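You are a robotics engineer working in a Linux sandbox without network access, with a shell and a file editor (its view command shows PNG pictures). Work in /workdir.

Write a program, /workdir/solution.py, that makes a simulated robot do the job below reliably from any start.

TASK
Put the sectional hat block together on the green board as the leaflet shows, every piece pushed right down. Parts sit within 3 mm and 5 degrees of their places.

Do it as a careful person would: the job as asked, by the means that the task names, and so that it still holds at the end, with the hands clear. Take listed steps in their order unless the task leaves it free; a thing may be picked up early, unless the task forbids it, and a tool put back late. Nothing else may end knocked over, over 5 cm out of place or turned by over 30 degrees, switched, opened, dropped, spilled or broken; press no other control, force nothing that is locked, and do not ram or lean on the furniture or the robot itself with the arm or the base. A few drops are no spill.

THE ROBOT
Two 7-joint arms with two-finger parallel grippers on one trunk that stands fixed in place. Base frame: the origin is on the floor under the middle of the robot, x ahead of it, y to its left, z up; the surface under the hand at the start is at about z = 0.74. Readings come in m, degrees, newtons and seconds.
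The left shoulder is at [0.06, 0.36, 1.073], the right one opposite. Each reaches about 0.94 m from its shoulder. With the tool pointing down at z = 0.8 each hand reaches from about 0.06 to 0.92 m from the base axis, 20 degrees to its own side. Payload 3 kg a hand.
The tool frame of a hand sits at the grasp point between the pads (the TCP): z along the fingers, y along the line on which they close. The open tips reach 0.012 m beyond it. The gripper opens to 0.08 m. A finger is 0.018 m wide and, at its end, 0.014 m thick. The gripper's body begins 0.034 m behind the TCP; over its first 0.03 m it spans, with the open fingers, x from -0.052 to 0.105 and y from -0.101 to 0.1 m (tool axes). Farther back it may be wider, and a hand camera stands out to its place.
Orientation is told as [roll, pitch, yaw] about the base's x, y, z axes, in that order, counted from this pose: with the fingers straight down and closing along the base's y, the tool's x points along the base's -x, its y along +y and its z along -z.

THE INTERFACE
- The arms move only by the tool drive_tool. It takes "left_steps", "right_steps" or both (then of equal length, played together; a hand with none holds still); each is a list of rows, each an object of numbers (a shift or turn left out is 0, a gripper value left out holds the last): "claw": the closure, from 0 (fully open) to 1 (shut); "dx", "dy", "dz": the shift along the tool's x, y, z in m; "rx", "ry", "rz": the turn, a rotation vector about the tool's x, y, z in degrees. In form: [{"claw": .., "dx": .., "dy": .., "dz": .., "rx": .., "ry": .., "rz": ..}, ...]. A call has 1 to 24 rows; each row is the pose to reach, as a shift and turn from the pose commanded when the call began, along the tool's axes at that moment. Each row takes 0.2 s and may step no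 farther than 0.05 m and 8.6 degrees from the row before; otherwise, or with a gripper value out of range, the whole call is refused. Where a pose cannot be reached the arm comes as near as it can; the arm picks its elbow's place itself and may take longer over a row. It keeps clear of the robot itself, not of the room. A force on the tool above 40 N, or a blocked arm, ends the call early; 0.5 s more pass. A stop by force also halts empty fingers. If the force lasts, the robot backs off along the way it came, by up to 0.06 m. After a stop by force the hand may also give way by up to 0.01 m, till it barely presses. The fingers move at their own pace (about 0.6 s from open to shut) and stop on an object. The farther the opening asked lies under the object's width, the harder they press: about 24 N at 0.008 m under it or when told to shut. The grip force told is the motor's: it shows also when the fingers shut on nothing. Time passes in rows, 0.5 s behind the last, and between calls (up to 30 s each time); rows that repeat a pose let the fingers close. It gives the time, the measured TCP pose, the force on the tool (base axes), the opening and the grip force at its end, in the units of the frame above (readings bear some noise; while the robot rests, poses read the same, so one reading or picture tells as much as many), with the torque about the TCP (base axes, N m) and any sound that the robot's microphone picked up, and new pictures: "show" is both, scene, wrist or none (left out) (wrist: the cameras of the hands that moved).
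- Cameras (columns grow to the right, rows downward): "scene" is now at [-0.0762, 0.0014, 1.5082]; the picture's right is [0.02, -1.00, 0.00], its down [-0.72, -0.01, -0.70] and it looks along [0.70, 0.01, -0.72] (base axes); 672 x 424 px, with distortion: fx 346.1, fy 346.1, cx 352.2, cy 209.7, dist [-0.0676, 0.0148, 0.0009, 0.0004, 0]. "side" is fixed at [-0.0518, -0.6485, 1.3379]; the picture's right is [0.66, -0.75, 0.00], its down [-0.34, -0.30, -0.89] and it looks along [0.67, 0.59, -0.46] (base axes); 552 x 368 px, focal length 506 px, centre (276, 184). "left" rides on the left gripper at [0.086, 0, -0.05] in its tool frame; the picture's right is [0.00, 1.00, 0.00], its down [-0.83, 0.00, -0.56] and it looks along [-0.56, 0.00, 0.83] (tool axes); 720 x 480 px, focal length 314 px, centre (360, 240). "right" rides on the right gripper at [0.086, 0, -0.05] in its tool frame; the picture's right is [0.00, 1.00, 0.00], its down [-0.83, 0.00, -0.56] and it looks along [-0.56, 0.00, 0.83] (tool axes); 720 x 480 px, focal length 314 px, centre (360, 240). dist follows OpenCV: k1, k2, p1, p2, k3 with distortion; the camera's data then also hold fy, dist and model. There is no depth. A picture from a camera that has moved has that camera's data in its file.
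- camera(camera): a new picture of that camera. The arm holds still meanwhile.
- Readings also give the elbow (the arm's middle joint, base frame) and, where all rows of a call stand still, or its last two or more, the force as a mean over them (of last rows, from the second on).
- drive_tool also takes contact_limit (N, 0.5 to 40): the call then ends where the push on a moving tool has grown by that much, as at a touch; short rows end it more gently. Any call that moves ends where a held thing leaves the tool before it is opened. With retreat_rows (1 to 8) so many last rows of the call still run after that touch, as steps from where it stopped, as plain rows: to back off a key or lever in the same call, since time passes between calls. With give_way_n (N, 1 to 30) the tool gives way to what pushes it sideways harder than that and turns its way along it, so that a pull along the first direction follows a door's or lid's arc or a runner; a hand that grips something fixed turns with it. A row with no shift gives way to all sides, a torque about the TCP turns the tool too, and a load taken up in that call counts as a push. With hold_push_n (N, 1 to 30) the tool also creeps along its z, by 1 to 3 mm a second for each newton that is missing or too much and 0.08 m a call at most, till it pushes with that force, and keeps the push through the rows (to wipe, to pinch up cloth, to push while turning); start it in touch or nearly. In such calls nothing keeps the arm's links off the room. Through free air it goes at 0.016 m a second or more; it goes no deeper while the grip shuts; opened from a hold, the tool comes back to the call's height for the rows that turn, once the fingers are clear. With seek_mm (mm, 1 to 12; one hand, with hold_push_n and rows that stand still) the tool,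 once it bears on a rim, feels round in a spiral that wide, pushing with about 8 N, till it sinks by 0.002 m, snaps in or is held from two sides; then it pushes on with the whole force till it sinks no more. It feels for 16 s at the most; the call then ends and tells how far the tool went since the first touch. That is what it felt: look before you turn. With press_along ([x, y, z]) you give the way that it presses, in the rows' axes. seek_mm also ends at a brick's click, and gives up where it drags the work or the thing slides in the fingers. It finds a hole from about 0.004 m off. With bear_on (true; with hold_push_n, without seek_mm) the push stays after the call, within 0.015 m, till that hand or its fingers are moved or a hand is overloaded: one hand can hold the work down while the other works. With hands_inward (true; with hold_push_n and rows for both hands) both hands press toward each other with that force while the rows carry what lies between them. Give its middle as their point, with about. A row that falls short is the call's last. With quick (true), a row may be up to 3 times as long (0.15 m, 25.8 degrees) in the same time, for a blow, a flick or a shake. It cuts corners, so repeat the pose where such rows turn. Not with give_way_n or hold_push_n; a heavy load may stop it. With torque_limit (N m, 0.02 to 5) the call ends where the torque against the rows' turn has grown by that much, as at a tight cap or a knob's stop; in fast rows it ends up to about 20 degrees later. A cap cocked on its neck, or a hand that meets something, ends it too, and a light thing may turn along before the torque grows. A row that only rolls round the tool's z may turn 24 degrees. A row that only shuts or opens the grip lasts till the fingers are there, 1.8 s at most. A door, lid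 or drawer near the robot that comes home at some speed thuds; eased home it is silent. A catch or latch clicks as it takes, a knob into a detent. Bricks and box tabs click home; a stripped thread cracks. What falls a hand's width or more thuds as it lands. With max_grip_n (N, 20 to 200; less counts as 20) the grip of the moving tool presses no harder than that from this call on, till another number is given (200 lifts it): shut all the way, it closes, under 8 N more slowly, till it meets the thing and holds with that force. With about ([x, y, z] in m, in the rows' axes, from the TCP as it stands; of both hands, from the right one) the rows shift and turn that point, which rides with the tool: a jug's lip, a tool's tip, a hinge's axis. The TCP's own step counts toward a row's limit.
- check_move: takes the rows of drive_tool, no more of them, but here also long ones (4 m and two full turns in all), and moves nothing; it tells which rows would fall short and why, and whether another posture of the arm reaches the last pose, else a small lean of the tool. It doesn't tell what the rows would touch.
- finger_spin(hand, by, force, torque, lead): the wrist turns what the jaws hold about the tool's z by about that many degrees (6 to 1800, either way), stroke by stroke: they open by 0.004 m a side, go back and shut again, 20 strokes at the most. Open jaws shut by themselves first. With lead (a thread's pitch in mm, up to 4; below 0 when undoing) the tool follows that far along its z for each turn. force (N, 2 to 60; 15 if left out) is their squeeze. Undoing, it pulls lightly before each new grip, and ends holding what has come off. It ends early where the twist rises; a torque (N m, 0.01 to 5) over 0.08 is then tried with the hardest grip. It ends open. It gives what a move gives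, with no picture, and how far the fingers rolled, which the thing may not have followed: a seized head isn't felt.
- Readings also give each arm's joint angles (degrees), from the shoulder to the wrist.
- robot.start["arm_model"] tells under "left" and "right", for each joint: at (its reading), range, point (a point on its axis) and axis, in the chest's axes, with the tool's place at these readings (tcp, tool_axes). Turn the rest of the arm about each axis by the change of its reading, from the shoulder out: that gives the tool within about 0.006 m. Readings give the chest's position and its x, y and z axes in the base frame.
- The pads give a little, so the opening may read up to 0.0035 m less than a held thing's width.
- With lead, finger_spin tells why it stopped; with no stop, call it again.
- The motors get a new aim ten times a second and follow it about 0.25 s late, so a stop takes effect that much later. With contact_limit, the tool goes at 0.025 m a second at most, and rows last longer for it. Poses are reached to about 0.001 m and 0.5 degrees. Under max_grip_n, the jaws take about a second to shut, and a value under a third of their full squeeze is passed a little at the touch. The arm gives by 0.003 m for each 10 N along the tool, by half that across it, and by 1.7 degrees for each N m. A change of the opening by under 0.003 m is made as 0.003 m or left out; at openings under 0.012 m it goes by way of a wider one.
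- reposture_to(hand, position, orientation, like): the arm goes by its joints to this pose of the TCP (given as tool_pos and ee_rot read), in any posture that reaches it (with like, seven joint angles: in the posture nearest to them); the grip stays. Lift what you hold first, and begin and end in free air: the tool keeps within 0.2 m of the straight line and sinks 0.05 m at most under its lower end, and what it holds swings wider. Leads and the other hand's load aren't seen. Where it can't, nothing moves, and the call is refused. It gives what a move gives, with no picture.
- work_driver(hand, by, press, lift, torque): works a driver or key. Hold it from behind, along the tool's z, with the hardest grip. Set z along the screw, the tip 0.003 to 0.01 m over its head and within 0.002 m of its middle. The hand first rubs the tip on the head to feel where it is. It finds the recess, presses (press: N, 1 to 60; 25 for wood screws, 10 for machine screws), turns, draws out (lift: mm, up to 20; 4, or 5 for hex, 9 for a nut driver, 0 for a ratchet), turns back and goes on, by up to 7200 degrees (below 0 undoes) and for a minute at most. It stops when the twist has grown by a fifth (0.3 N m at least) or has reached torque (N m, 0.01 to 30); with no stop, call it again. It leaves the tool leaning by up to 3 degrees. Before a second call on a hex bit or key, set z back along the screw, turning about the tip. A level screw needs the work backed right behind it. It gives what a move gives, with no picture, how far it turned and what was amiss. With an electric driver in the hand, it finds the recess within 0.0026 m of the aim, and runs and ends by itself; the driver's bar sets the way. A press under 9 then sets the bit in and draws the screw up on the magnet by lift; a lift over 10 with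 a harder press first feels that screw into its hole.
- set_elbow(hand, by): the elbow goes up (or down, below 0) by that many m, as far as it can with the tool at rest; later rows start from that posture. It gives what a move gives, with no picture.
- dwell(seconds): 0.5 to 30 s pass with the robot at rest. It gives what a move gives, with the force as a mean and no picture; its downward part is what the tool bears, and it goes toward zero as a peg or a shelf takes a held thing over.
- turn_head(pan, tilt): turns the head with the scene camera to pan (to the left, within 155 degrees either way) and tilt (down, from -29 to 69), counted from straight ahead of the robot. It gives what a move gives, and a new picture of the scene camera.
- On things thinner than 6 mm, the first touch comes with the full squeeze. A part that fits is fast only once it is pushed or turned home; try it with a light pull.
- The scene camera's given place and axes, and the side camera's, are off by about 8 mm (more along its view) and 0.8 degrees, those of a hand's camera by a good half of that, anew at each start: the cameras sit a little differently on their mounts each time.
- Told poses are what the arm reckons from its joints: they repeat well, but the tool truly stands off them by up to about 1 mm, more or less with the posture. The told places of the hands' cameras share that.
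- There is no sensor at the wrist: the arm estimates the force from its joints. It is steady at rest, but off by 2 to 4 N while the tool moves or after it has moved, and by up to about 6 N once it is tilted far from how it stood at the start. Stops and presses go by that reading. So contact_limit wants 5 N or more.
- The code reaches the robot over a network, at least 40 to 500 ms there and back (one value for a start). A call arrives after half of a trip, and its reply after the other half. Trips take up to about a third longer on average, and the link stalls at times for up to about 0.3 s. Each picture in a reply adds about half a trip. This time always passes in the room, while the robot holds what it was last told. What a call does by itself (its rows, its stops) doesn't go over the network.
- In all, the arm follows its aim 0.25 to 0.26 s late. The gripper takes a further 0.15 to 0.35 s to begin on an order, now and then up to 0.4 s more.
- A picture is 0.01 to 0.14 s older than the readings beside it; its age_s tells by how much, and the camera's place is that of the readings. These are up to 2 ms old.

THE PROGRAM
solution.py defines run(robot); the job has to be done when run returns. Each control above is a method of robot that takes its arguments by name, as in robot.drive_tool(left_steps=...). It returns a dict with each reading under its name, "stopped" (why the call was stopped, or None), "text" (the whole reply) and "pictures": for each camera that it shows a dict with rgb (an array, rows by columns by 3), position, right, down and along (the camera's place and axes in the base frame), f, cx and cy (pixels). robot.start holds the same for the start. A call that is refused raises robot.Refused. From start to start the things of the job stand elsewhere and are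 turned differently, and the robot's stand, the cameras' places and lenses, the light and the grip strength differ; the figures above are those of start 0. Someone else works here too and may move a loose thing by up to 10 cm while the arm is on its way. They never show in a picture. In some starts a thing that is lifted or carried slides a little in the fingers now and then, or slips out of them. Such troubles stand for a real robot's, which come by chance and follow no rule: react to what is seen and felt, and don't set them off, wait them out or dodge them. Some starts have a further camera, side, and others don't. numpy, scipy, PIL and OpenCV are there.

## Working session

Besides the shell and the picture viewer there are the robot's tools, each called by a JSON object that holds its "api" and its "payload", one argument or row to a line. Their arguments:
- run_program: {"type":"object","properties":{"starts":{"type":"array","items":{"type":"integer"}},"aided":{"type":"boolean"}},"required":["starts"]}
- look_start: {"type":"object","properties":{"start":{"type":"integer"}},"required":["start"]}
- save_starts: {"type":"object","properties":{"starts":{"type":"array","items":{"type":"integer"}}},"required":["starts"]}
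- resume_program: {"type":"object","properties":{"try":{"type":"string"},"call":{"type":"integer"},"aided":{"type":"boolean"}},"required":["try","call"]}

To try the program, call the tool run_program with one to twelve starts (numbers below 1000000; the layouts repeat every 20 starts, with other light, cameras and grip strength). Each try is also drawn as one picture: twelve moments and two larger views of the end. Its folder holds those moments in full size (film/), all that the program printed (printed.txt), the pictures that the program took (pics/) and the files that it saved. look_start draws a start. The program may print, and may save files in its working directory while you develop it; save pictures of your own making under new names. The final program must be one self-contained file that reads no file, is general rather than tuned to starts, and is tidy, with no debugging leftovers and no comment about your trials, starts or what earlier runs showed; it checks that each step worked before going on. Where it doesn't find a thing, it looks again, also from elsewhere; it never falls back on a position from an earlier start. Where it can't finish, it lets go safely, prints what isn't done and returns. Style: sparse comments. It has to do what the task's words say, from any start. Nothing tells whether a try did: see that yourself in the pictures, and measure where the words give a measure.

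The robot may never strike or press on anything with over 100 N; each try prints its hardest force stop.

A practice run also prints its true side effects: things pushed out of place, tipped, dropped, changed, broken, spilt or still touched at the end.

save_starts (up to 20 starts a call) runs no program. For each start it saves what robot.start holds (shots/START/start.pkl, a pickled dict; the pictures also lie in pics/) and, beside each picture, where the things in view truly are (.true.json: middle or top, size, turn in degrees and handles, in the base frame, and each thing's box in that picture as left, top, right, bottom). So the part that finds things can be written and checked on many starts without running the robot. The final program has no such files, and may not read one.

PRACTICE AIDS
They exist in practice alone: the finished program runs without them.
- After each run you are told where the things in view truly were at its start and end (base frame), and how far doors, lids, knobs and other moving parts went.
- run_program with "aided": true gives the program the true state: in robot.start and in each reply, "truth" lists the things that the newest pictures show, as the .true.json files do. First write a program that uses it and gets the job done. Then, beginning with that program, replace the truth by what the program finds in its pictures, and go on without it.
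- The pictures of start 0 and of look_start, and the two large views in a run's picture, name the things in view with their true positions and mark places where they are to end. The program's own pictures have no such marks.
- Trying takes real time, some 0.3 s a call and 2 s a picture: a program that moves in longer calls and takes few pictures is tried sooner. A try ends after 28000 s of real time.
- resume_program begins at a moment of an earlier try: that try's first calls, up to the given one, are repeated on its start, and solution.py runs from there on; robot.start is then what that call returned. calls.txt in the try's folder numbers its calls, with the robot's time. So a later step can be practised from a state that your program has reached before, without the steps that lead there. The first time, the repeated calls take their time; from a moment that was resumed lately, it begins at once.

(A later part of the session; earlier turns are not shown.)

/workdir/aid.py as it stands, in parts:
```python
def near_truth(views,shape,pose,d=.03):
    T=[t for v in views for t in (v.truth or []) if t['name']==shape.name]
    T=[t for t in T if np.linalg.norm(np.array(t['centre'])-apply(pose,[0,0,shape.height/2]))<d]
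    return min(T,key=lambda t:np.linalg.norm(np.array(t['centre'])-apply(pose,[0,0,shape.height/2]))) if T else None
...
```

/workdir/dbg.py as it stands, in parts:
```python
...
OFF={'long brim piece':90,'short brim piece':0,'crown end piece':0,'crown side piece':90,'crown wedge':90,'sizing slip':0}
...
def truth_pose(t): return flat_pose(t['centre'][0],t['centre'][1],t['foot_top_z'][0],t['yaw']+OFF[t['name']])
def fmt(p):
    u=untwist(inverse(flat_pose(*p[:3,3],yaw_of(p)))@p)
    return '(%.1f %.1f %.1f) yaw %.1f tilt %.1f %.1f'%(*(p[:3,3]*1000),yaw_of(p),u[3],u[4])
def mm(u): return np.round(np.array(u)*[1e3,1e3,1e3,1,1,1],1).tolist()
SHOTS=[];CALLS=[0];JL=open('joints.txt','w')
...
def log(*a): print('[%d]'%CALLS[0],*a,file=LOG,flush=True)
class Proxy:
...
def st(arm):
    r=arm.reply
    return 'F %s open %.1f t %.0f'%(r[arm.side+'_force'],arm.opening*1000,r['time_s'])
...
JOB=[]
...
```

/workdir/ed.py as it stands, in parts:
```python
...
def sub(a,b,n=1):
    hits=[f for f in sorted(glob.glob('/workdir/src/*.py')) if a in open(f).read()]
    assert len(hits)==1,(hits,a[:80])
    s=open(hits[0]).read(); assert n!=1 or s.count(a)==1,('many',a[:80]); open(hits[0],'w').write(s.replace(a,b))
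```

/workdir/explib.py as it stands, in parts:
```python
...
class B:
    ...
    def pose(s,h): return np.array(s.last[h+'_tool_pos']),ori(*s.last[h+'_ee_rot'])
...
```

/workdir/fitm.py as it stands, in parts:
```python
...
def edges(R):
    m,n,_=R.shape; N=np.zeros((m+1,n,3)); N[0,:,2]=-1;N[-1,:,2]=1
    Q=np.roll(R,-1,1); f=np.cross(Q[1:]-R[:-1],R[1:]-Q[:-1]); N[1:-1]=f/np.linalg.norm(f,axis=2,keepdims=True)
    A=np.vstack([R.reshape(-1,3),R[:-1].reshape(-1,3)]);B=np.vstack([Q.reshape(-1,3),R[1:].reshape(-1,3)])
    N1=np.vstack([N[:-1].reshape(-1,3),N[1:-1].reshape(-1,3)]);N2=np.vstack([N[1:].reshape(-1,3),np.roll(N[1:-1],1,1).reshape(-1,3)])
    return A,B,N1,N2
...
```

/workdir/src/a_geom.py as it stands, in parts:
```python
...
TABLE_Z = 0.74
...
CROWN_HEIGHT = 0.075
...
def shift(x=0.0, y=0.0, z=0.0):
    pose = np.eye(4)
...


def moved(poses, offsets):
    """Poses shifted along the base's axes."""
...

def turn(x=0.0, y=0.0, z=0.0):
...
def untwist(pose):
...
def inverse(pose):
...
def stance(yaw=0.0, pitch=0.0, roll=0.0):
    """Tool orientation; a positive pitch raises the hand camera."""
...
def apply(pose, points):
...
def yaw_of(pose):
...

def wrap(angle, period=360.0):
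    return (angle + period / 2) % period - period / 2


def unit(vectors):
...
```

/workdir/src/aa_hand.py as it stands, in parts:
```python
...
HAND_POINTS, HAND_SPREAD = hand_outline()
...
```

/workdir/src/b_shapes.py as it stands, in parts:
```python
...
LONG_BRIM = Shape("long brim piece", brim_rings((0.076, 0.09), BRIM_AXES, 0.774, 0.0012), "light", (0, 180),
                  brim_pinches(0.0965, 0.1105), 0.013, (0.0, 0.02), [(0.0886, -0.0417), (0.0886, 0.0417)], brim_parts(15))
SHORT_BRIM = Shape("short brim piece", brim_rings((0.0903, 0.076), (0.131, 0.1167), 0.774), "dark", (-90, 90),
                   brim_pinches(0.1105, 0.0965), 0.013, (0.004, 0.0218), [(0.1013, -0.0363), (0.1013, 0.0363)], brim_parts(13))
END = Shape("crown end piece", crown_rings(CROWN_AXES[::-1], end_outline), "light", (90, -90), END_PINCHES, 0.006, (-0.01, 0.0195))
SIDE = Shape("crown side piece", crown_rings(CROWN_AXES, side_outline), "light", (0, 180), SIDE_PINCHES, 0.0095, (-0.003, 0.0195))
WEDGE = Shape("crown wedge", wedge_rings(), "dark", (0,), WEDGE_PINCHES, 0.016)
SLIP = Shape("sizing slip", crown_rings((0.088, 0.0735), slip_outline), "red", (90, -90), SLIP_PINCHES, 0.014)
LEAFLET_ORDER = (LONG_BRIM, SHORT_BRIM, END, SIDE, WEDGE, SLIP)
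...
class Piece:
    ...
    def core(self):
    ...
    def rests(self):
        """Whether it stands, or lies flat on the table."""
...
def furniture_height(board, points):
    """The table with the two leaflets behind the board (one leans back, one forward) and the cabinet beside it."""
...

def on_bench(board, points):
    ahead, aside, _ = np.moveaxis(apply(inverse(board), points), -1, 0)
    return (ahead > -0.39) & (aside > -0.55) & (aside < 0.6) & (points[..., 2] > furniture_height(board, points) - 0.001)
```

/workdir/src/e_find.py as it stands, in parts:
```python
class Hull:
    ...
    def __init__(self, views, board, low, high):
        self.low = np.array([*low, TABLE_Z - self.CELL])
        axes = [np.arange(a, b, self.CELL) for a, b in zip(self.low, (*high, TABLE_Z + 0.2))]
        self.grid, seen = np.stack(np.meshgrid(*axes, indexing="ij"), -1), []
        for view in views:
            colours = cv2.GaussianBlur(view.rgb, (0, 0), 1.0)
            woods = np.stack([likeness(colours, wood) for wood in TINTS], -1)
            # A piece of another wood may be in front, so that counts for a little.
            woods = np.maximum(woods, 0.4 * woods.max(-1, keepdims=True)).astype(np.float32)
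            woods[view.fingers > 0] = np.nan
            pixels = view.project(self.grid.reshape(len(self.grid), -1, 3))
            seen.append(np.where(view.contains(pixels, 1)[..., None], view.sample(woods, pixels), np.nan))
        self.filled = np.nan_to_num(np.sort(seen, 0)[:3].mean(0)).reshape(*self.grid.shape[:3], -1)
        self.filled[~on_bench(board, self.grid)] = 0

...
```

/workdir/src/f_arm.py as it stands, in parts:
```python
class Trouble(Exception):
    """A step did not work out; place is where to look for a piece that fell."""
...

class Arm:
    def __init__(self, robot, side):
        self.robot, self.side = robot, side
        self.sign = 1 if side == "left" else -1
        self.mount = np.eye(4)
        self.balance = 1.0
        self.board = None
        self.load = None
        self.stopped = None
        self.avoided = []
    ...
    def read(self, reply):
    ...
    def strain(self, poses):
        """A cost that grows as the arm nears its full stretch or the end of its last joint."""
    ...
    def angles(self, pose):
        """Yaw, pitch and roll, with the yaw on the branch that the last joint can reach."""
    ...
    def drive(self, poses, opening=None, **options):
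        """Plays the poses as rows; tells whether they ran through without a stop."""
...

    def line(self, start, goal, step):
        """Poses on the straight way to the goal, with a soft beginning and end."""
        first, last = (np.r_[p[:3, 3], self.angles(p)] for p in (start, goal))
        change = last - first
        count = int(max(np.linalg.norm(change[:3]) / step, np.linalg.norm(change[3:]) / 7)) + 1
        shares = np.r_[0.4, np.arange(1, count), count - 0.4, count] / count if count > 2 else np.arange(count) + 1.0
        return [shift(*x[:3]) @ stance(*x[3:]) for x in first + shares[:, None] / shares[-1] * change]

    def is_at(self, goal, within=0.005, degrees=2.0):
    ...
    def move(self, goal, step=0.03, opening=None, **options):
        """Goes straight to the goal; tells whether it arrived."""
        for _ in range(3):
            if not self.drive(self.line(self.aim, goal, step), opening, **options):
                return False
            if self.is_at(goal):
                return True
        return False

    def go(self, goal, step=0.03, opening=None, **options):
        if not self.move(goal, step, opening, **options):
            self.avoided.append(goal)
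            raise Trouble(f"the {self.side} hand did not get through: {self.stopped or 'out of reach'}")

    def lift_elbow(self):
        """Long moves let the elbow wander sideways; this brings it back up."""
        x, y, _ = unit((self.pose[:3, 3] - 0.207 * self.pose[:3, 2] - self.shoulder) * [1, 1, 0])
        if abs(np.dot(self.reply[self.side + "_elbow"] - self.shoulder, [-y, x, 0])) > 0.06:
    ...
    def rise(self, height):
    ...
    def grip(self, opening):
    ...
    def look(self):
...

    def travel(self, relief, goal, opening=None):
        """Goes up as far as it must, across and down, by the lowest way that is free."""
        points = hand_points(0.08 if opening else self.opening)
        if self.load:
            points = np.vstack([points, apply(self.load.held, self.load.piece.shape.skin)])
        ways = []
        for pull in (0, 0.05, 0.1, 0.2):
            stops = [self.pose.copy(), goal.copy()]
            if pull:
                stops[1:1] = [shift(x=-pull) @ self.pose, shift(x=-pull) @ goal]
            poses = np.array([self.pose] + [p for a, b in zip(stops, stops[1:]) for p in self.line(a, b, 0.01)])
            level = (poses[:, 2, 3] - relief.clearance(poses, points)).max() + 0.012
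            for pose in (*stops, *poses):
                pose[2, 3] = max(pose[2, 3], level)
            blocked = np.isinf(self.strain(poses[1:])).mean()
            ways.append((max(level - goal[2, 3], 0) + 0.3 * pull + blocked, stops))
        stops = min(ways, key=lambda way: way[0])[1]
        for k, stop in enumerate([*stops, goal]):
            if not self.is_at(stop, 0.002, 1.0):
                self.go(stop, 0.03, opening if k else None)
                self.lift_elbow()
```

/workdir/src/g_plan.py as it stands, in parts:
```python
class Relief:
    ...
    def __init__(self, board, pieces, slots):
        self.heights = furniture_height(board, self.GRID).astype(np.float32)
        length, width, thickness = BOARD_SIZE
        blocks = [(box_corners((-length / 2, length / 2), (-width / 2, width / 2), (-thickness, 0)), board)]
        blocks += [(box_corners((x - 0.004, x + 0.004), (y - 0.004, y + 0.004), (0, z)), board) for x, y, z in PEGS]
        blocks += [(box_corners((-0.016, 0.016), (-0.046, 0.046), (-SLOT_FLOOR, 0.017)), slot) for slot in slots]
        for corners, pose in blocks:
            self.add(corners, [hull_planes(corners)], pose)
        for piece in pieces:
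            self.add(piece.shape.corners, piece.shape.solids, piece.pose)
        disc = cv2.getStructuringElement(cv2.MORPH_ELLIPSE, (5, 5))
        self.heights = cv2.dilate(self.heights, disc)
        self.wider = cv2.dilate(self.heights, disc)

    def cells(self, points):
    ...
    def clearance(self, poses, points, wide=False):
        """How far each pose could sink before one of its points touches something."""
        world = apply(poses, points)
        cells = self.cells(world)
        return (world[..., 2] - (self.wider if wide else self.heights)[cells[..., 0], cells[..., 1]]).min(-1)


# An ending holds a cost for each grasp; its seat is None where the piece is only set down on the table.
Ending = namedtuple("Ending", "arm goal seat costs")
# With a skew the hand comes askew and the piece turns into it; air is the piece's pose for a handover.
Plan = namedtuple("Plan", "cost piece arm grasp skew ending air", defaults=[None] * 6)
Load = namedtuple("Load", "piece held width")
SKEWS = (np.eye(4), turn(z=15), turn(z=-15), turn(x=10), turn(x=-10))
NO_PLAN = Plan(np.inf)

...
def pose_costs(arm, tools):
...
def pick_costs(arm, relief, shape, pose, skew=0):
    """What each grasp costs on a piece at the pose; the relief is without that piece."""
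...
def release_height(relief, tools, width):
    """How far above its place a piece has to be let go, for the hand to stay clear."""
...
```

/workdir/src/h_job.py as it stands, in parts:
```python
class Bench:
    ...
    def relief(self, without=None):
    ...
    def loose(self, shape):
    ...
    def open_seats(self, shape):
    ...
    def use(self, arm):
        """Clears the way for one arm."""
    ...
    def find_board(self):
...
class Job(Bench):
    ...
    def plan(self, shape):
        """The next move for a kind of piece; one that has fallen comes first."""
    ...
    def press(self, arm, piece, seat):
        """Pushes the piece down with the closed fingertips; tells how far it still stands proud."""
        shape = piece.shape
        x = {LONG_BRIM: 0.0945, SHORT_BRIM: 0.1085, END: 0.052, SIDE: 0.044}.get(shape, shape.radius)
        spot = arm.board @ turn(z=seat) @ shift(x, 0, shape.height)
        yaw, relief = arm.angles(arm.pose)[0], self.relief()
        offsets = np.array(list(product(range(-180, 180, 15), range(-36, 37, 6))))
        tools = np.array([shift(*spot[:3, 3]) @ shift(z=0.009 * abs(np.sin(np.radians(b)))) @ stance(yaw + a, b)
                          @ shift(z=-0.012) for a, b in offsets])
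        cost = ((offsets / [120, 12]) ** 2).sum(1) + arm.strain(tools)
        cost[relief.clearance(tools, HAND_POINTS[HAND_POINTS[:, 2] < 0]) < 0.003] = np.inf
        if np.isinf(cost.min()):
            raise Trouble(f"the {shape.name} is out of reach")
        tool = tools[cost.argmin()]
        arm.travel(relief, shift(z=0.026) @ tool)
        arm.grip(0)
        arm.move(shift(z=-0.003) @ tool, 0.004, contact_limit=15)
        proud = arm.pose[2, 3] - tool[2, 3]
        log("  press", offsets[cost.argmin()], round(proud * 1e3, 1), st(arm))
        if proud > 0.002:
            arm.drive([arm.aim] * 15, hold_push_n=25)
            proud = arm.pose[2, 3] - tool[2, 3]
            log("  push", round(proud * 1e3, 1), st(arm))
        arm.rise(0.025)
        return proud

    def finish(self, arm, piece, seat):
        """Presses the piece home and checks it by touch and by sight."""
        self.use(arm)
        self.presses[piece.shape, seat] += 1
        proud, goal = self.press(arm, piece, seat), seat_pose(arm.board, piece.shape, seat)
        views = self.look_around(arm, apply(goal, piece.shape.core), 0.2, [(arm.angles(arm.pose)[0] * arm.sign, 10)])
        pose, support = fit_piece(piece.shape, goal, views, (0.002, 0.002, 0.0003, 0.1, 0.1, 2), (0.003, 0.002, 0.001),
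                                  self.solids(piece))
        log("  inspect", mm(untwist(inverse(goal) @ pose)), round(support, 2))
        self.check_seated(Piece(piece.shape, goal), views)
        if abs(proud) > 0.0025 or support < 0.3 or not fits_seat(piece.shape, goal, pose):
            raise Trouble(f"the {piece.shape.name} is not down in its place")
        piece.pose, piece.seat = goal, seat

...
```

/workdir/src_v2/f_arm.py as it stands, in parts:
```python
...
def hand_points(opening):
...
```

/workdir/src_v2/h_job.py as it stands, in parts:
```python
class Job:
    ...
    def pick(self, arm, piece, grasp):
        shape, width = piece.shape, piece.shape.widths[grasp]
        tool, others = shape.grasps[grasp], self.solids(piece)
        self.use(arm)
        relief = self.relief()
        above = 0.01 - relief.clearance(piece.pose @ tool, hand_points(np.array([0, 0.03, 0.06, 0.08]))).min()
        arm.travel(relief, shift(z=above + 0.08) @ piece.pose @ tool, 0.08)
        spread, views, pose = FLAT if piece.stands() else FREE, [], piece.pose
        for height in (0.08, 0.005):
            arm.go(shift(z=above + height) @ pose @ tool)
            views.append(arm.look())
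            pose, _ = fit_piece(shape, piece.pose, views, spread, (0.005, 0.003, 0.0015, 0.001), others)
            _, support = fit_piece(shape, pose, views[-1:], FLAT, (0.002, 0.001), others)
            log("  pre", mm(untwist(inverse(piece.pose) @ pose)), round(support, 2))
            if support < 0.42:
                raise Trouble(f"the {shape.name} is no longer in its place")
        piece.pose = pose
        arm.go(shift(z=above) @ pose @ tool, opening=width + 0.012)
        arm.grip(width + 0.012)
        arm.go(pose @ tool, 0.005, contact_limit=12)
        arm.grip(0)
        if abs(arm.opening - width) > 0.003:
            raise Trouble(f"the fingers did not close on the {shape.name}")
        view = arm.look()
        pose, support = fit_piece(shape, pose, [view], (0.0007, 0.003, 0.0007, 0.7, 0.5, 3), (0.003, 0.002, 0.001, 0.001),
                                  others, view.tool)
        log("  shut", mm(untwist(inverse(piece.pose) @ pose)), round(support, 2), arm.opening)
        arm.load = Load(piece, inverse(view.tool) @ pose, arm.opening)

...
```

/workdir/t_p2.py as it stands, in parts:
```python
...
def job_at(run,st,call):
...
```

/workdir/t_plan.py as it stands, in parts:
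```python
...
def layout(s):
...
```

View /workdir/runs/023_start6/film.png

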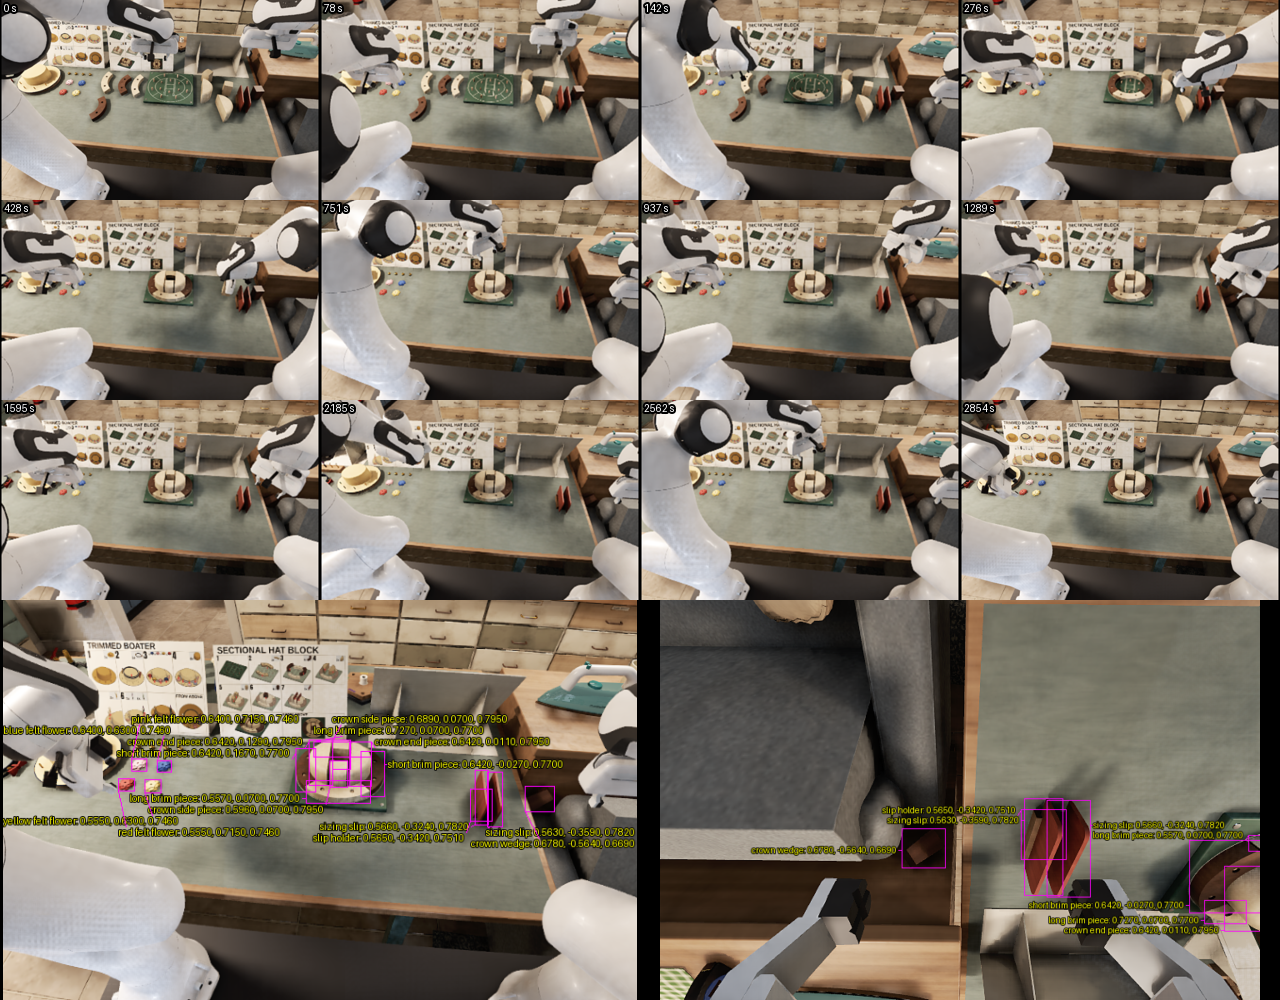

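```bash
cd /workdir
cat > t20.py <<'E'
exec(open('t_p2.py').read().split("if __name__")[0])
for st_,call,sh in (('14',110,LONG_BRIM),('2',299,SIDE),('15',449,SLIP)):
    job=job_at(23,st_,call)
    for p in job.loose(sh):
        print(st_,fmt(p.pose),'rests',p.rests(),job.open_seats(sh))
        rel=job.relief(p)
        for a in job.arms:
            tools=p.pose@sh.grasps
            pc=pose_costs(a,tools)
            print(' ',a.side,'pose ok',np.isfinite(pc).sum(),[ (int(np.isfinite(t).sum()),round(t.min(),1)) for t in [pick_costs(a,rel,sh,p.pose,k) for k in range(5)]])
            ok=np.isfinite(pc)
            if ok.any():
                room=rel.clearance(tools[ok],hand_points(sh.widths[ok]+.012));print('   room',np.sort(room)[::-1][:5].round(4))
    im=np.clip((job.relief().heights-.74)/.13*255,0,255).astype(np.uint8)[150:500,100:700][::-1,::-1]
    cv2.imwrite(f'tmp/rel{st_}.png',im)
ims=[cv2.imread(f'tmp/rel{s}.png') for s in ('14','2','15')]
cv2.imwrite('tmp/m.png',np.vstack(ims))
E
python t20.py
```

```text
14 (581.9 256.0 739.7) yaw 99.4 tilt 0.0 -0.0 rests True [0]
  left pose ok 1239 [(0, np.float64(inf)), (0, np.float64(inf)), (0, np.float64(inf)), (0, np.float64(inf)), (0, np.float64(inf))]
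   room [-0.0081 -0.0081 -0.0081 -0.0081 -0.0081]
  right pose ok 432 [(0, np.float64(inf)), (0, np.float64(inf)), (0, np.float64(inf)), (0, np.float64(inf)), (0, np.float64(inf))]
   room [-0.0081 -0.0081 -0.0081 -0.0081 -0.0081]
2 (656.8 -638.9 739.8) yaw -66.7 tilt 0.0 -0.0 rests True [180]
  left pose ok 0 [(0, np.float64(inf)), (0, np.float64(inf)), (0, np.float64(inf)), (0, np.float64(inf)), (0, np.float64(inf))]
  right pose ok 332 [(0, np.float64(inf)), (0, np.float64(inf)), (0, np.float64(inf)), (0, np.float64(inf)), (0, np.float64(inf))]
   room [-0.0008 -0.0038 -0.0055 -0.0058 -0.0058]
15 (728.1 -257.5 740.6) yaw 100.6 tilt 1.3 88.8 rests False [-90]
  left pose ok 0 [(0, np.float64(inf)), (0, np.float64(inf)), (0, np.float64(inf)), (0, np.float64(inf)), (0, np.float64(inf))]
  right pose ok 128 [(0, np.float64(inf)), (0, np.float64(inf)), (0, np.float64(inf)), (0, np.float64(inf)), (0, np.float64(inf))]
   room [-0.001  -0.001  -0.0011 -0.0011 -0.0012]
```

View /workdir/tmp/m.png

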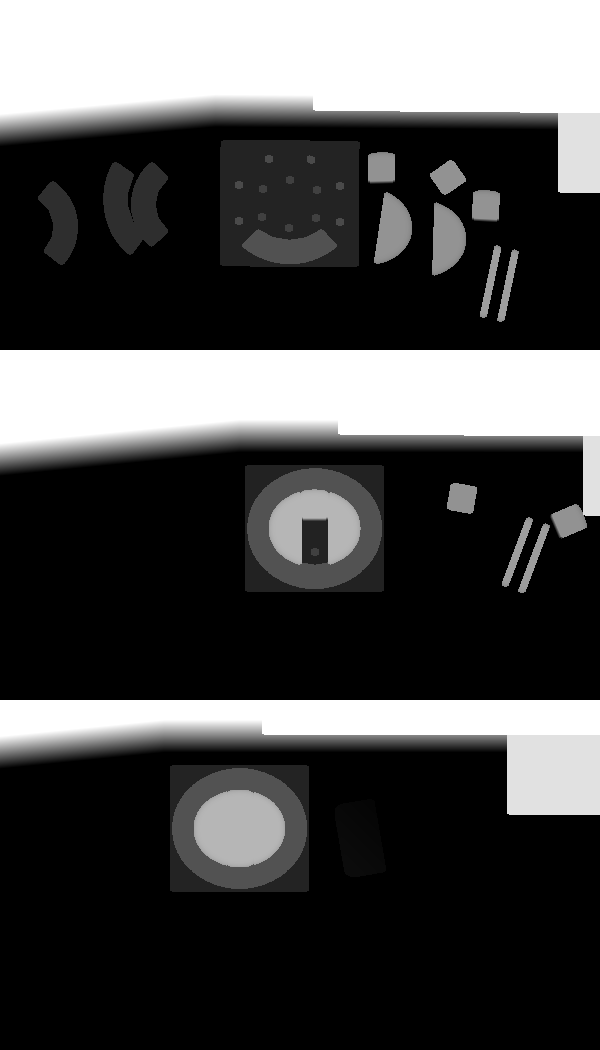

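```bash
cd /workdir; cp -r src src_v3; cat ed.py; cat build.sh; cat > /tmp/e1.py <<'E'
exec(open('/workdir/ed.py').read())
# --- rows along key coordinates
sub('''    def line(self, start, goal, step):
        """Poses on the straight way to the goal, with a soft beginning and end."""
        first, last = (np.r_[p[:3, 3], self.angles(p)] for p in (start, goal))
        change = last - first
        count = int(max(np.linalg.norm(change[:3]) / step, np.linalg.norm(change[3:]) / 7)) + 1
        shares = np.r_[0.4, np.arange(1, count), count - 0.4, count] / count if count > 2 else np.arange(count) + 1.0
        return [shift(*x[:3]) @ stance(*x[3:]) for x in first + shares[:, None] / shares[-1] * change]
''','''    def coordinates(self, pose):
        return np.r_[pose[:3, 3], self.angles(pose)]

    def line(self, goal, step):
        return poses_along([self.coordinates(self.aim), self.coordinates(goal)], step)
''')
sub("self.drive(self.line(self.aim, goal, step), opening, **options)","self.drive(self.line(goal, step), opening, **options)")
sub('''def wrap(angle''','''def poses_along(stops, step):
    """Tool poses through stops of x, y, z, yaw, pitch and roll, with a soft beginning and end."""
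    legs = np.diff(stops, axis=0)
    rows = np.maximum(np.linalg.norm(legs[:, :3], axis=1) / step, np.linalg.norm(legs[:, 3:], axis=1) / 7)
    rows = np.r_[0, np.cumsum(rows + 1e-9)]
    count = int(rows[-1]) + 1
    marks = np.r_[0.4, np.arange(1, count), count - 0.4, count] if count > 2 else np.arange(count) + 1.0
    columns = [np.interp(marks * rows[-1] / count, rows, column) for column in np.transpose(stops)]
    return [shift(*row[:3]) @ stance(*row[3:]) for row in zip(*columns)]


def wrap(angle''')
s=open('/workdir/src/f_arm.py').read()
i=s.index('    def travel(self')
s=s[:i]+'''    def routes(self, relief, goal, points, asides):
        """Ways to the goal in three legs, of which the middle one turns the hand, and their costs; asides tell
        where the legs meet. A load stays low, and is best kept off other things and off the table's edges."""
        first, last = self.coordinates(self.pose), self.coordinates(goal)
        stops = LEGS @ np.array([[first, first + a, last + b, last] for a, b in asides])
        turns = np.array([stance(*angles) for angles in stops[0, :, 3:]])
        level = stops[..., 2] - relief.clearance(moved(turns, stops[..., :3]), points, bool(self.load)) + 0.012
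        steps = np.linalg.norm(np.diff(stops, axis=1) * [1, 1, 0, 0.001, 0.001, 0.001], axis=-1)
        if self.load:
            along = np.pad(steps.cumsum(1), ((0, 0), (1, 0)))
            level[:, -1] = last[2]
            stops[..., 2] = (level[:, None] - 2 * np.maximum(np.abs(along[:, None] - along[..., None]) - 0.01, 0)).max(-1)
        else:
            stops[..., 2] = np.maximum(stops[..., 2], level.max(1, keepdims=True))
        poses = moved(turns, stops[..., :3])
        steps = np.c_[stops[:, 0, 2] - first[2], np.hypot(steps, np.diff(stops[..., 2]))]
        harm = 0.1 + (relief.fall_risk(poses @ self.load.held, self.load.piece.shape) if self.load else 0)
        return stops, (steps * harm).sum(1) + 0.02 * np.minimum(self.strain(poses), 100).mean(1)

    def route(self, relief, goal, opening):
        points = hand_points(0.08 if opening else self.opening)
        if self.load:
            points = np.vstack([points, apply(self.load.held, self.load.piece.shape.skin)])
        choices, best = ASIDES if self.load else ASIDES[:4], [ASIDES[0], ASIDES[3]]
        for end in (0, 1, 0):
            asides = np.array([best] * len(choices))
            asides[:, end] = choices
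            best = asides[self.routes(relief, goal, points[::3], asides)[1].argmin()]
        return self.routes(relief, goal, points, [best])[0][0]

    def travel(self, relief, goal, opening=None):
        """Goes up as far as it must, across and down."""
        for _ in range(4):
            if self.is_at(goal):
                break
            stops = self.route(relief, goal, opening)
            if stops[0, 2] > self.pose[2, 3] + 0.002:
                self.rise(stops[0, 2] - self.pose[2, 3])
            poses = poses_along([self.coordinates(self.aim), *stops[1:], self.coordinates(goal)], 0.02 if self.load else 0.03)
            for batch in np.array_split(poses, len(poses) // 24 + 1):
                arrived = self.drive(batch, opening) and self.is_at(batch[-1])
                self.lift_elbow()
                if not arrived:
                    break
            if self.stopped:
                break
        if self.stopped or not self.is_at(goal):
            self.fail(goal)
'''
s=s.replace('''        if not self.move(goal, step, opening, **options):
            self.avoided.append(goal)
            raise Trouble(f"the {self.side} hand did not get through: {self.stopped or 'out of reach'}")
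''','''        if not self.move(goal, step, opening, **options):
            self.fail(goal)

    def fail(self, goal):
        self.avoided.append(goal)
        raise Trouble(f"the {self.side} hand did not get through: {self.stopped or 'out of reach'}")
''')
s=s.replace('''class Arm:
''','''LEGS = np.array([np.interp(range(73), (0, 14, 58, 72), weights) for weights in np.eye(4)]).T
ASIDES = np.array([np.zeros(6)] + [np.r_[apply(turn(z=heading), (-length, 0, 0)), 0, 0, 0]
                                   for heading in range(0, 360, 30) for length in (0.05, 0.11, 0.19)])


class Arm:
''')
open('/workdir/src/f_arm.py','w').write(s)
sub('''        self.heights = furniture_height(board, self.GRID)''','''        self.board = board
        self.heights = furniture_height(board, self.GRID)''')
sub('''(self.wider if wide else self.heights)[cells[..., 0], cells[..., 1]]).min(-1)
''','''(self.wider if wide else self.heights)[cells[..., 0], cells[..., 1]]).min(-1)

    def fall_risk(self, poses, shape):
        """How bad it would be to lose a piece at each pose."""
        points = shape.skin[::5]
        height = apply(poses, points)[..., 2].min(-1) - TABLE_Z
        over_things = self.clearance(poses, points, True) < height - 0.003
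        near_edge = np.clip(1.5 - edge_distance(self.board, poses[..., :3, 3]) / (0.05 + height), 0, 1)
        return 10 * height * (1 + 3 * over_things + 10 * near_edge)
''')
sub('''def on_bench(board, points):
    ahead, aside, _ = np.moveaxis(apply(inverse(board), points), -1, 0)
    return (ahead > -0.39) & (aside > -0.55) & (aside < 0.6) & (points[..., 2] > furniture_height(board, points) - 0.001)
''','''def edge_distance(board, points):
    """How far points are inside the working part of the table."""
    ahead, aside, _ = np.moveaxis(apply(inverse(board), points), -1, 0)
    return np.min([ahead + 0.39, aside + 0.55, 0.6 - aside], 0)
''')
sub("self.filled[~on_bench(board, self.grid)] = 0","self.filled[(edge_distance(board, self.grid) < 0) | (self.grid[..., 2] < furniture_height(board, self.grid) - 0.001)] = 0")
E
python /tmp/e1.py; cat t_plan.py
```

```text
import glob
def sub(a,b,n=1):
    hits=[f for f in sorted(glob.glob('/workdir/src/*.py')) if a in open(f).read()]
    assert len(hits)==1,(hits,a[:80])
    s=open(hits[0]).read(); assert n!=1 or s.count(a)==1,('many',a[:80]); open(hits[0],'w').write(s.replace(a,b))
#!/bin/bash
# ./build.sh extra...  -> solution.py
cat src/*.py dbg.py "$@" > solution.py && python -c "import ast;ast.parse(open('solution.py').read())"
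exec(open('dev.py').read())
import sys
BO={0:(.69,.02),3:(.69,.02),7:(.69,.02),12:(.69,.02),13:(.69,.02),1:(.59,-.03),4:(.59,-.03),2:(.64,-.13),10:(.64,-.13),5:(.59,-.08),14:(.59,-.08),16:(.59,-.08),6:(.64,.07),8:(.59,.02),9:(.69,.07),11:(.69,-.03),17:(.69,-.03),15:(.74,.02),18:(.64,.02),19:(.69,-.08)}
class Rob: pass
def layout(s):
    r=Rob();r.start=pickle.load(open(f'shots/{s}/start.pkl','rb'))
    job=Job(r);job.board=flat_pose(BO[s][0]+.002,BO[s][1],.758,0)
    for a in job.arms:a.board=job.board
    T={}
    for f in glob.glob(f'shots/{s}/pics/*.true.json'):
        j=json.load(open(f)); j=j if isinstance(j,list) else j.get('things',j)
        for t in j:
            if t['name'] in SH: T[(t['name'],tuple(t['centre']))]=t
    job.pieces=[Piece(SH[t['name']],truth_pose(t)) for t in T.values()]
    job.slots=[p.pose for p in job.loose(SLIP)]
    return job
if __name__=='__main__' and sys.argv[0]=='t_plan.py':
 for s in map(int,sys.argv[1:]):
    job=layout(s)
    t0=time.time();out=[]
    for shape in LEAFLET_ORDER:
        while job.open_seats(shape):
            try: plan=job.plan(shape)
            except Trouble as e:
                print(s,'FAIL',e)
                job.pieces=[p for p in job.pieces if p.shape is not shape]+[Piece(shape,seat_pose(job.board,shape,q),q) for q in shape.seats];continue
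            e=plan.ending;G=shape.grasps[plan.grasp]
            early=release_height(job.relief(plan.piece),e.goal@G,shape.widths[plan.grasp])
            out.append('%s%.0f'%('' if e.seat is not None else 'D',plan.cost)+('k' if plan.skew else '')+('(y%d z%d p%d e%d)'%(G[1,3]*1e3,G[2,3]*1e3,tilt_of(G@TOOL_DOWN),early*1e3) if plan.cost>5.5 and shape is not WEDGE else ''))
            plan.piece.pose,plan.piece.seat=e.goal,e.seat
    print(s,' '.join(out),'t%.0f'%(time.time()-t0),flush=True)
```

```bash
cd /workdir; cat > t21.py <<'E'
exec(open('t_plan.py').read())
ims=[]
for s in map(int,sys.argv[1:]):
    job=layout(s);tiles=[]
    for shape in LEAFLET_ORDER:
        while job.open_seats(shape):
            plan=job.plan(shape);e=plan.ending;G=shape.grasps[plan.grasp];arm=plan.arm;p=plan.piece
            rel=job.relief(p);arm.pose=arm.aim=p.pose@G;arm.opening=shape.widths[plan.grasp];arm.load=Load(p,inverse(G),arm.opening)
            above=max(-rel.clearance(e.goal,shape.skin),release_height(rel,e.goal@G,arm.opening),CROWN_HEIGHT*(shape in (WEDGE,SLIP) and e.seat is not None))
            t0=time.time();st_=arm.route(rel,shift(z=above+.009)@e.goal@G,None);dt=time.time()-t0
            im=cv2.cvtColor(np.clip((rel.heights-.74)/.13*255,0,255).astype(np.uint8),cv2.COLOR_GRAY2BGR)
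            for q in st_:
                P=shift(*q[:3])@stance(*q[3:])@inverse(G);h=P[2,3]-TABLE_Z
                c=rel.cells(apply(P,shape.core));col=cv2.applyColorMap(np.uint8([[min(h/.11,1)*255]]),cv2.COLORMAP_JET)[0,0].tolist()
                cv2.circle(im,(int(c[1]),int(c[0])),2,col,-1)
            for q in st_[[0,14,58]]:
                P=shift(*q[:3])@stance(*q[3:])@inverse(G);c=rel.cells(apply(P,shape.rings[0]))
                cv2.polylines(im,[c[:,::-1].astype(np.int32).copy()],True,(0,255,255),1)
            b=rel.cells(job.board[:3,3]);tiles.append(im[b[0]-175:b[0]+80,b[1]-280:b[1]+280][::-1,::-1])
            arm.load=None;p.pose,p.seat=e.goal,e.seat
    print(s,dt)
    tiles+=[tiles[0]*0]*(12-len(tiles));cv2.imwrite('tmp/m.png',np.vstack([np.hstack(tiles[k:k+3]) for k in range(0,12,3)]))
E
python t21.py 6
```

```text
6 0.18248248100280762
```

View /workdir/tmp/m.png

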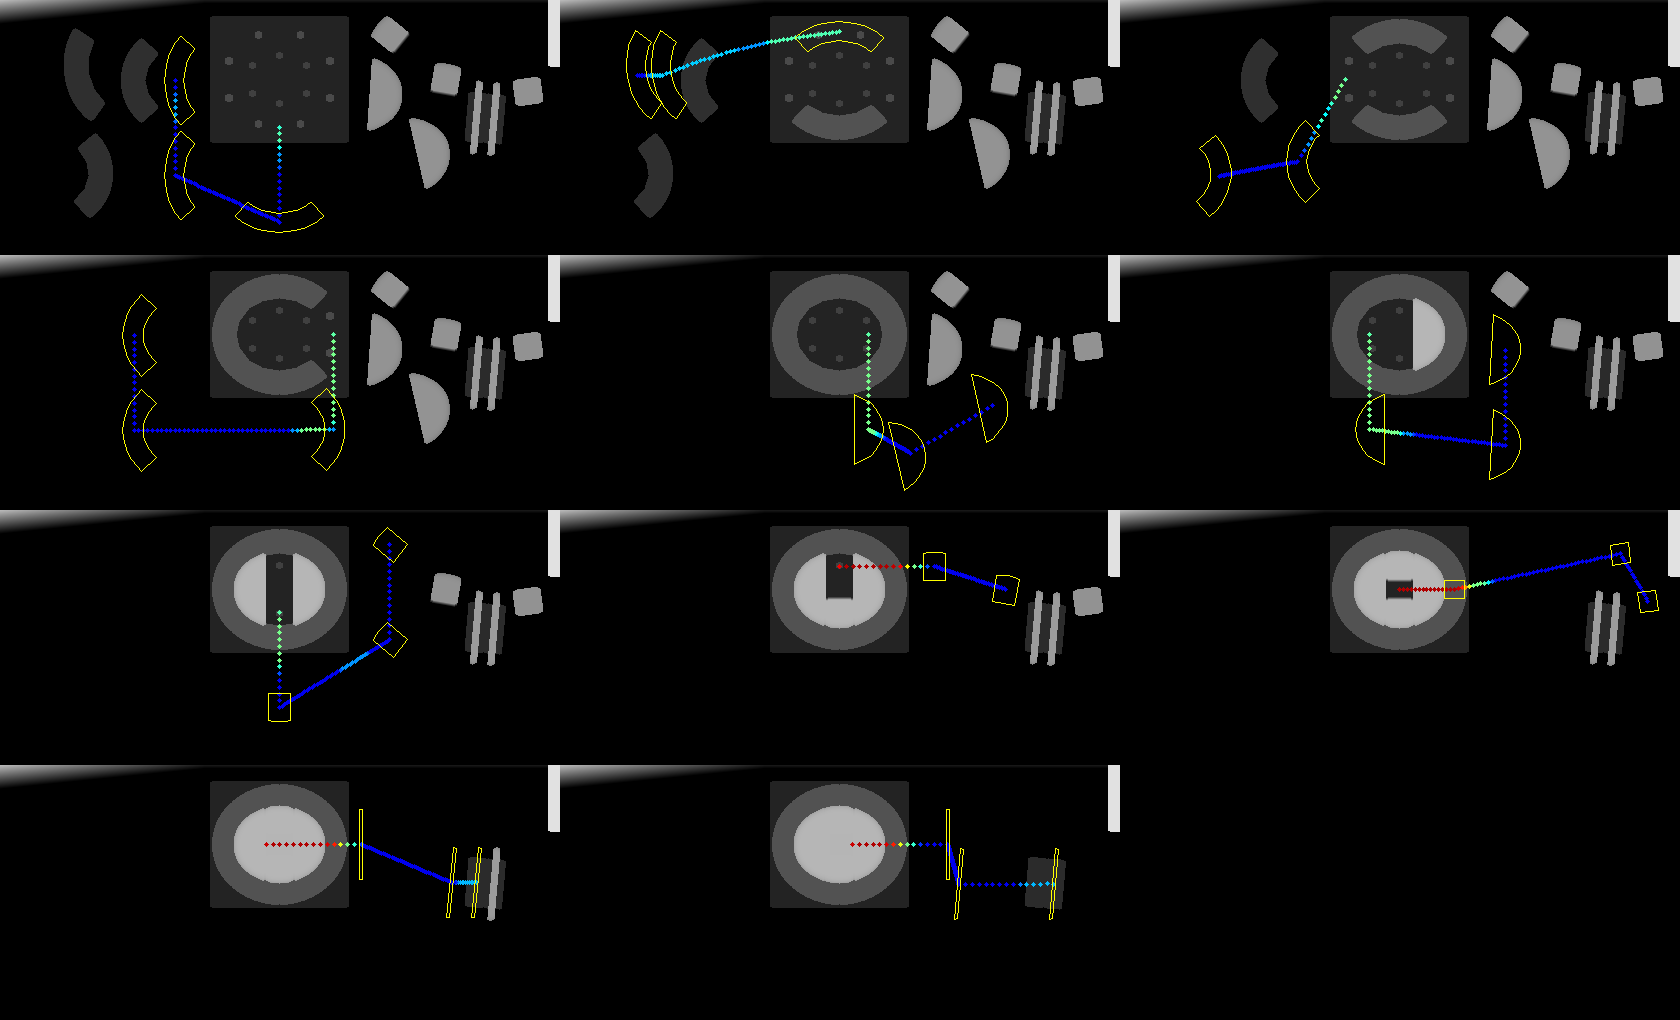

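```bash
cd /workdir; cat > /tmp/e2.py <<'E'
exec(open('/workdir/ed.py').read())
sub("level[:, None] - 2 * np.maximum(np.abs(along[:, None] - along[..., None]) - 0.01, 0)","level[:, None] - 3 * np.maximum(np.abs(along[:, None] - along[..., None]) - 0.035, 0)")
sub('''    def routes(self''','''    def fingertips(self, relief, spots):
        """The best tool pose for touching the first spot with the closed fingertips and going on through
        the others, and its cost."""
        offsets = np.array(list(product(range(-180, 180, 15), range(-36, 37, 6))))
        yaw = self.angles(self.pose)[0]
        tools = np.array([shift(z=0.009 * abs(np.sin(np.radians(b)))) @ stance(yaw + a, b) @ shift(z=-0.012) for a, b in offsets])
        cost = ((offsets / [120, 12]) ** 2).sum(1)
        for spot in spots:
            cost += self.strain(moved(tools, spot)) / len(spots)
            cost[relief.clearance(moved(tools, spot), HAND_POINTS[HAND_POINTS[:, 2] < 0]) < 0.003] = np.inf
        return cost.min(), moved(tools[cost.argmin()], spots[0])

    def routes(self''')
s=open('/workdir/src/h_job.py').read()
i=s.index("        spot = arm.board @ turn(z=seat)");j=s.index("        arm.travel(relief, shift(z=0.026) @ tool)")
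s=s[:i]+'''        relief = self.relief()
        cost, tool = arm.fingertips(relief, apply(arm.board @ turn(z=seat), [(x, 0, shape.height)]))
        if np.isinf(cost):
            raise Trouble(f"the {shape.name} is out of reach")
'''+s[j:]
s=s.replace('log("  press", offsets[cost.argmin()], ','log("  press", ')
s=s.replace('''    def finish(self''','''    def drag(self, arm, tool, stroke):
        """Slides a piece over the table with the closed fingertips on top of it."""
        self.use(arm)
        arm.travel(self.relief(), shift(z=0.03) @ tool)
        arm.grip(0)
        arm.move(shift(z=-0.015) @ tool, 0.004, contact_limit=6)
        log("  touch %.1f" % ((arm.pose[2, 3] - tool[2, 3]) * 1e3), st(arm))
        arm.drive(arm.line(moved(arm.aim, stroke), 0.004), hold_push_n=PUSH, press_along=(-arm.aim[2, :3]).tolist())
        log("  dragged", mm(untwist(inverse(tool) @ arm.pose)), st(arm))
        arm.rise(0.04)

    def finish(self''')
open('/workdir/src/h_job.py','w').write(s)
E
python /tmp/e2.py
cat > exp9.py <<'E'
PUSH=5
def run(robot):
    global PUSH
    job=Job(Proxy(robot));JOB.append(job)
    job.found=lambda *a:0
    try:
        job.find_board()
        def tr(arm,p):
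            v=arm.look();t=near_truth([v],p.shape,p.pose,.09)
            return t
        for shape,k,trail,PUSH in ((SIDE,0,0,4),(SIDE,1,.012,4),(WEDGE,0,.012,4),(END,0,0,4),(END,1,.012,6),(LONG_BRIM,0,0,4),(SHORT_BRIM,0,0,6)):
            p=job.loose(shape)[k];rel=job.relief(p)
            strokes=[apply(turn(z=a),(.04,0,0)) for a in range(0,360,15)]
            strokes=[s for s in strokes if min(rel.clearance(moved(p.pose,s*f),shape.skin,True) for f in (.5,1,1.3))>-.002]
            if not strokes: log('no stroke',shape.name);continue
            s=min(strokes,key=lambda s:s[0] if shape is not END else -abs(s[1]))
            spot=p.core()-unit(s)*trail;spot[2]=TABLE_Z+shape.height
            arm=job.arms[0 if spot[1]>0 else 1]
            c,tool=arm.fingertips(job.relief(),[spot,spot+s])
            log('==',shape.name,trail,PUSH,s.round(3),fmt(p.pose),round(c,1))
            job.drag(arm,tool,s)
            arm.rise(.05);t=tr(arm,p)
            log('  result',(np.array(t['centre'])-apply(p.pose,[0,0,shape.height/2])).round(3),wrap(t['yaw']+OFF[shape.name]-yaw_of(p.pose)).round(),t['tilt'])
            p.pose=truth_pose(t)
    finally:
        pickle.dump(SHOTS,open('shots.pkl','wb'))
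E
./build.sh aid.py exp9.py
```

```text
(no output)
```

{"api": "run_program", "payload": {
  "starts": [1],
  "aided": true
}}

```text
start 1: the program ran to its end; ended at 207 s after 97 calls; force stops 0; side effects: none; picture: runs/024_start1/film.png
truly, at the start (base frame, m): long brim piece middle [0.59, 0.17, 0.752], turned 0.0 degrees; short brim piece middle [0.59, 0.25, 0.752], turned 90.0 degrees; crown end piece middle [0.543, -0.234, 0.777], turned -88.0 degrees; crown side piece middle [0.66, -0.253, 0.777], turned 83.0 degrees; sizing slip middle [0.521, -0.413, 0.782], turned -87.0 degrees; long brim piece middle [0.574, 0.333, 0.752], turned 1.0 degrees; short brim piece middle [0.621, 0.436, 0.752], turned 86.0 degrees; crown end piece middle [0.52, -0.329, 0.777], turned -104.0 degrees; crown side piece middle [0.62, -0.514, 0.777], turned 73.0 degrees; sizing slip middle [0.522, -0.449, 0.782], turned -87.0 degrees; crown wedge middle [0.655, -0.348, 0.777], turned -108.0 degrees; slip holder middle [0.522, -0.43, 0.751], turned -87.0 degrees; leaflet middle [0.832, 0.18, 0.873], turned -89.0 degrees
truly, at the end (base frame, m): long brim piece middle [0.59, 0.17, 0.752], turned 0.0 degrees; short brim piece middle [0.55, 0.249, 0.752], turned 90.0 degrees; crown end piece middle [0.512, -0.215, 0.777], turned -89.0 degrees; crown side piece middle [0.626, -0.272, 0.777], turned 83.0 degrees; sizing slip middle [0.521, -0.413, 0.782], turned -87.0 degrees; long brim piece middle [0.539, 0.333, 0.752], turned 1.0 degrees; short brim piece middle [0.621, 0.436, 0.752], turned 86.0 degrees; crown end piece middle [0.494, -0.303, 0.777], turned -105.0 degrees; crown side piece middle [0.603, -0.515, 0.777], turned 71.0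 degrees; sizing slip middle [0.522, -0.449, 0.782], turned -87.0 degrees; crown wedge middle [0.621, -0.367, 0.777], turned -108.0 degrees; leaflet middle [0.832, 0.18, 0.873], turned -89.0 degrees; gilt press button middle [0.67, 0.505, 0.747], turned -90.0 degrees; blue felt flower middle [0.59, 0.53, 0.746], turned -21.0 degrees; yellow felt flower middle [0.505, 0.53, 0.746], turned -67.0 degrees; slip holder middle [0.522, -0.43, 0.751], turned -87.0 degrees
```

```bash
cd /workdir; grep -v found runs/024_start1/log.txt | cut -c1-200
```

```text
[5] scene 0.74 (594.0 -20.0 758.0) yaw 2.0 tilt 0.0 0.0
[13] left [-3.1, -0.6, -5.6, 0.4, -0.1, 0.1] (591.4 -29.8 757.8) yaw 0.1 tilt 0.0 0.0 0.65 1.0
[34]    short: right hand out of reach, approached as far as the arm can: row 1
[35] right [-0.5, 3.1, -3.2, -0.2, -0.1, -0.1] (592.5 -29.9 757.9) yaw -0.3 tilt 0.0 0.0 0.57 1.0
[47] == crown side piece 0 4 [-0.04  0.    0.  ] (620.0 -514.1 740.1) yaw 163.0 tilt -0.0 -0.0 0.0
[50]    stop: stopped in row 11 (right hand): the force on the tool changed by as much as was asked; the commanded pose now lies on the row's line, as far along as 
[50]   touch 0.2 F [-1.0, -0.4, -0.2] open 0.0 t 110
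[51]   dragged [-10.8, 37.3, -1.0, 0.3, -0.0, -0.2] F [0.4, 1.5, 3.9] open 0.0 t 114
[54]   result [-0.017 -0.001 -0.001] -2.0 0
[54] == crown side piece 0.012 4 [-0.035 -0.02   0.   ] (661.3 -254.0 740.0) yaw 172.8 tilt -0.0 0.0 0.0
[57]    stop: stopped in row 11 (right hand): the force on the tool changed by as much as was asked; the commanded pose now lies on the row's line, as far along as 
[57]   touch 0.3 F [0.5, 1.1, 0.2] open 0.0 t 125
[58]   dragged [19.2, 32.6, -0.3, 0.2, 0.1, 0.3] F [2.6, 2.5, 4.7] open 0.0 t 128
[61]   result [-0.035 -0.018 -0.001] 0.0 0
[61] == crown wedge 0.012 4 [-0.035 -0.02   0.   ] (655.4 -349.0 739.9) yaw -18.1 tilt -0.0 -0.0 0.0
[64]    stop: stopped in row 11 (right hand): the force on the tool changed by as much as was asked; the commanded pose now lies on the row's line, as far along as 
[64]   touch 0.6 F [0.8, 1.4, -0.2] open 0.0 t 139
[65]   dragged [19.5, 33.6, -0.7, 0.2, -0.3, -0.1] F [1.2, 2.0, 3.8] open 0.0 t 142
[68]   result [-0.034 -0.018 -0.   ] 0.0 0
[68] == crown end piece 0 4 [-0.028  0.028  0.   ] (521.0 -328.6 740.4) yaw -104.6 tilt 0.0 -0.0 0.0
[71]    stop: stopped in row 11 (right hand): the force on the tool changed by as much as was asked; the commanded pose now lies on the row's line, as far along as 
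[71]   touch 0.5 F [0.3, 0.1, 0.3] open 0.0 t 152
[72]   dragged [-28.6, 27.8, -0.1, 0.2, 0.2, -0.1] F [1.7, 0.2, 4.0] open 0.0 t 156
[75]   result [-0.027  0.026 -0.001] -0.0 0
[75] == crown end piece 0.012 6 [-0.035  0.02   0.   ] (544.3 -233.9 740.2) yaw -88.6 tilt -0.0 -0.1 0.0
[78]    stop: stopped in row 11 (right hand): the force on the tool changed by as much as was asked; the commanded pose now lies on the row's line, as far along as 
[78]   touch 0.3 F [0.8, 0.4, 0.0] open 0.0 t 166
[79]   dragged [-19.3, 33.5, -0.1, 0.0, 0.0, 0.2] F [2.6, -0.3, 5.8] open 0.0 t 170
[82]   result [-0.032  0.019 -0.001] -0.0 0
[82] == long brim piece 0 4 [-0.04  0.    0.  ] (573.3 333.1 740.0) yaw 91.2 tilt 0.0 0.0 0.0
[86]    stop: stopped in row 11 (left hand): the force on the tool changed by as much as was asked; the commanded pose now lies on the row's line, as far along as t
[86]   touch 0.4 F [-0.3, 0.5, -0.2] open 0.0 t 186
[87]   dragged [38.1, -0.4, -0.3, 0.0, -0.2, 0.2] F [2.9, -0.2, 5.2] open 0.0 t 189
[90]   result [-0.034 -0.     0.   ] -0.0 0
[90] == short brim piece 0 6 [-0.04  0.    0.  ] (589.3 249.7 740.0) yaw 90.2 tilt 0.0 0.0 0.0
[93]    stop: stopped in row 11 (left hand): the force on the tool changed by as much as was asked; the commanded pose now lies on the row's line, as far along as t
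[93]   touch 0.4 F [-0.3, 0.2, -0.1] open 0.0 t 200
[94]   dragged [37.8, -0.2, -0.4, 0.0, -0.2, 0.1] F [2.6, 0.3, 5.1] open 0.0 t 203
[97]   result [-0.039 -0.001  0.   ] -0.0 0
```

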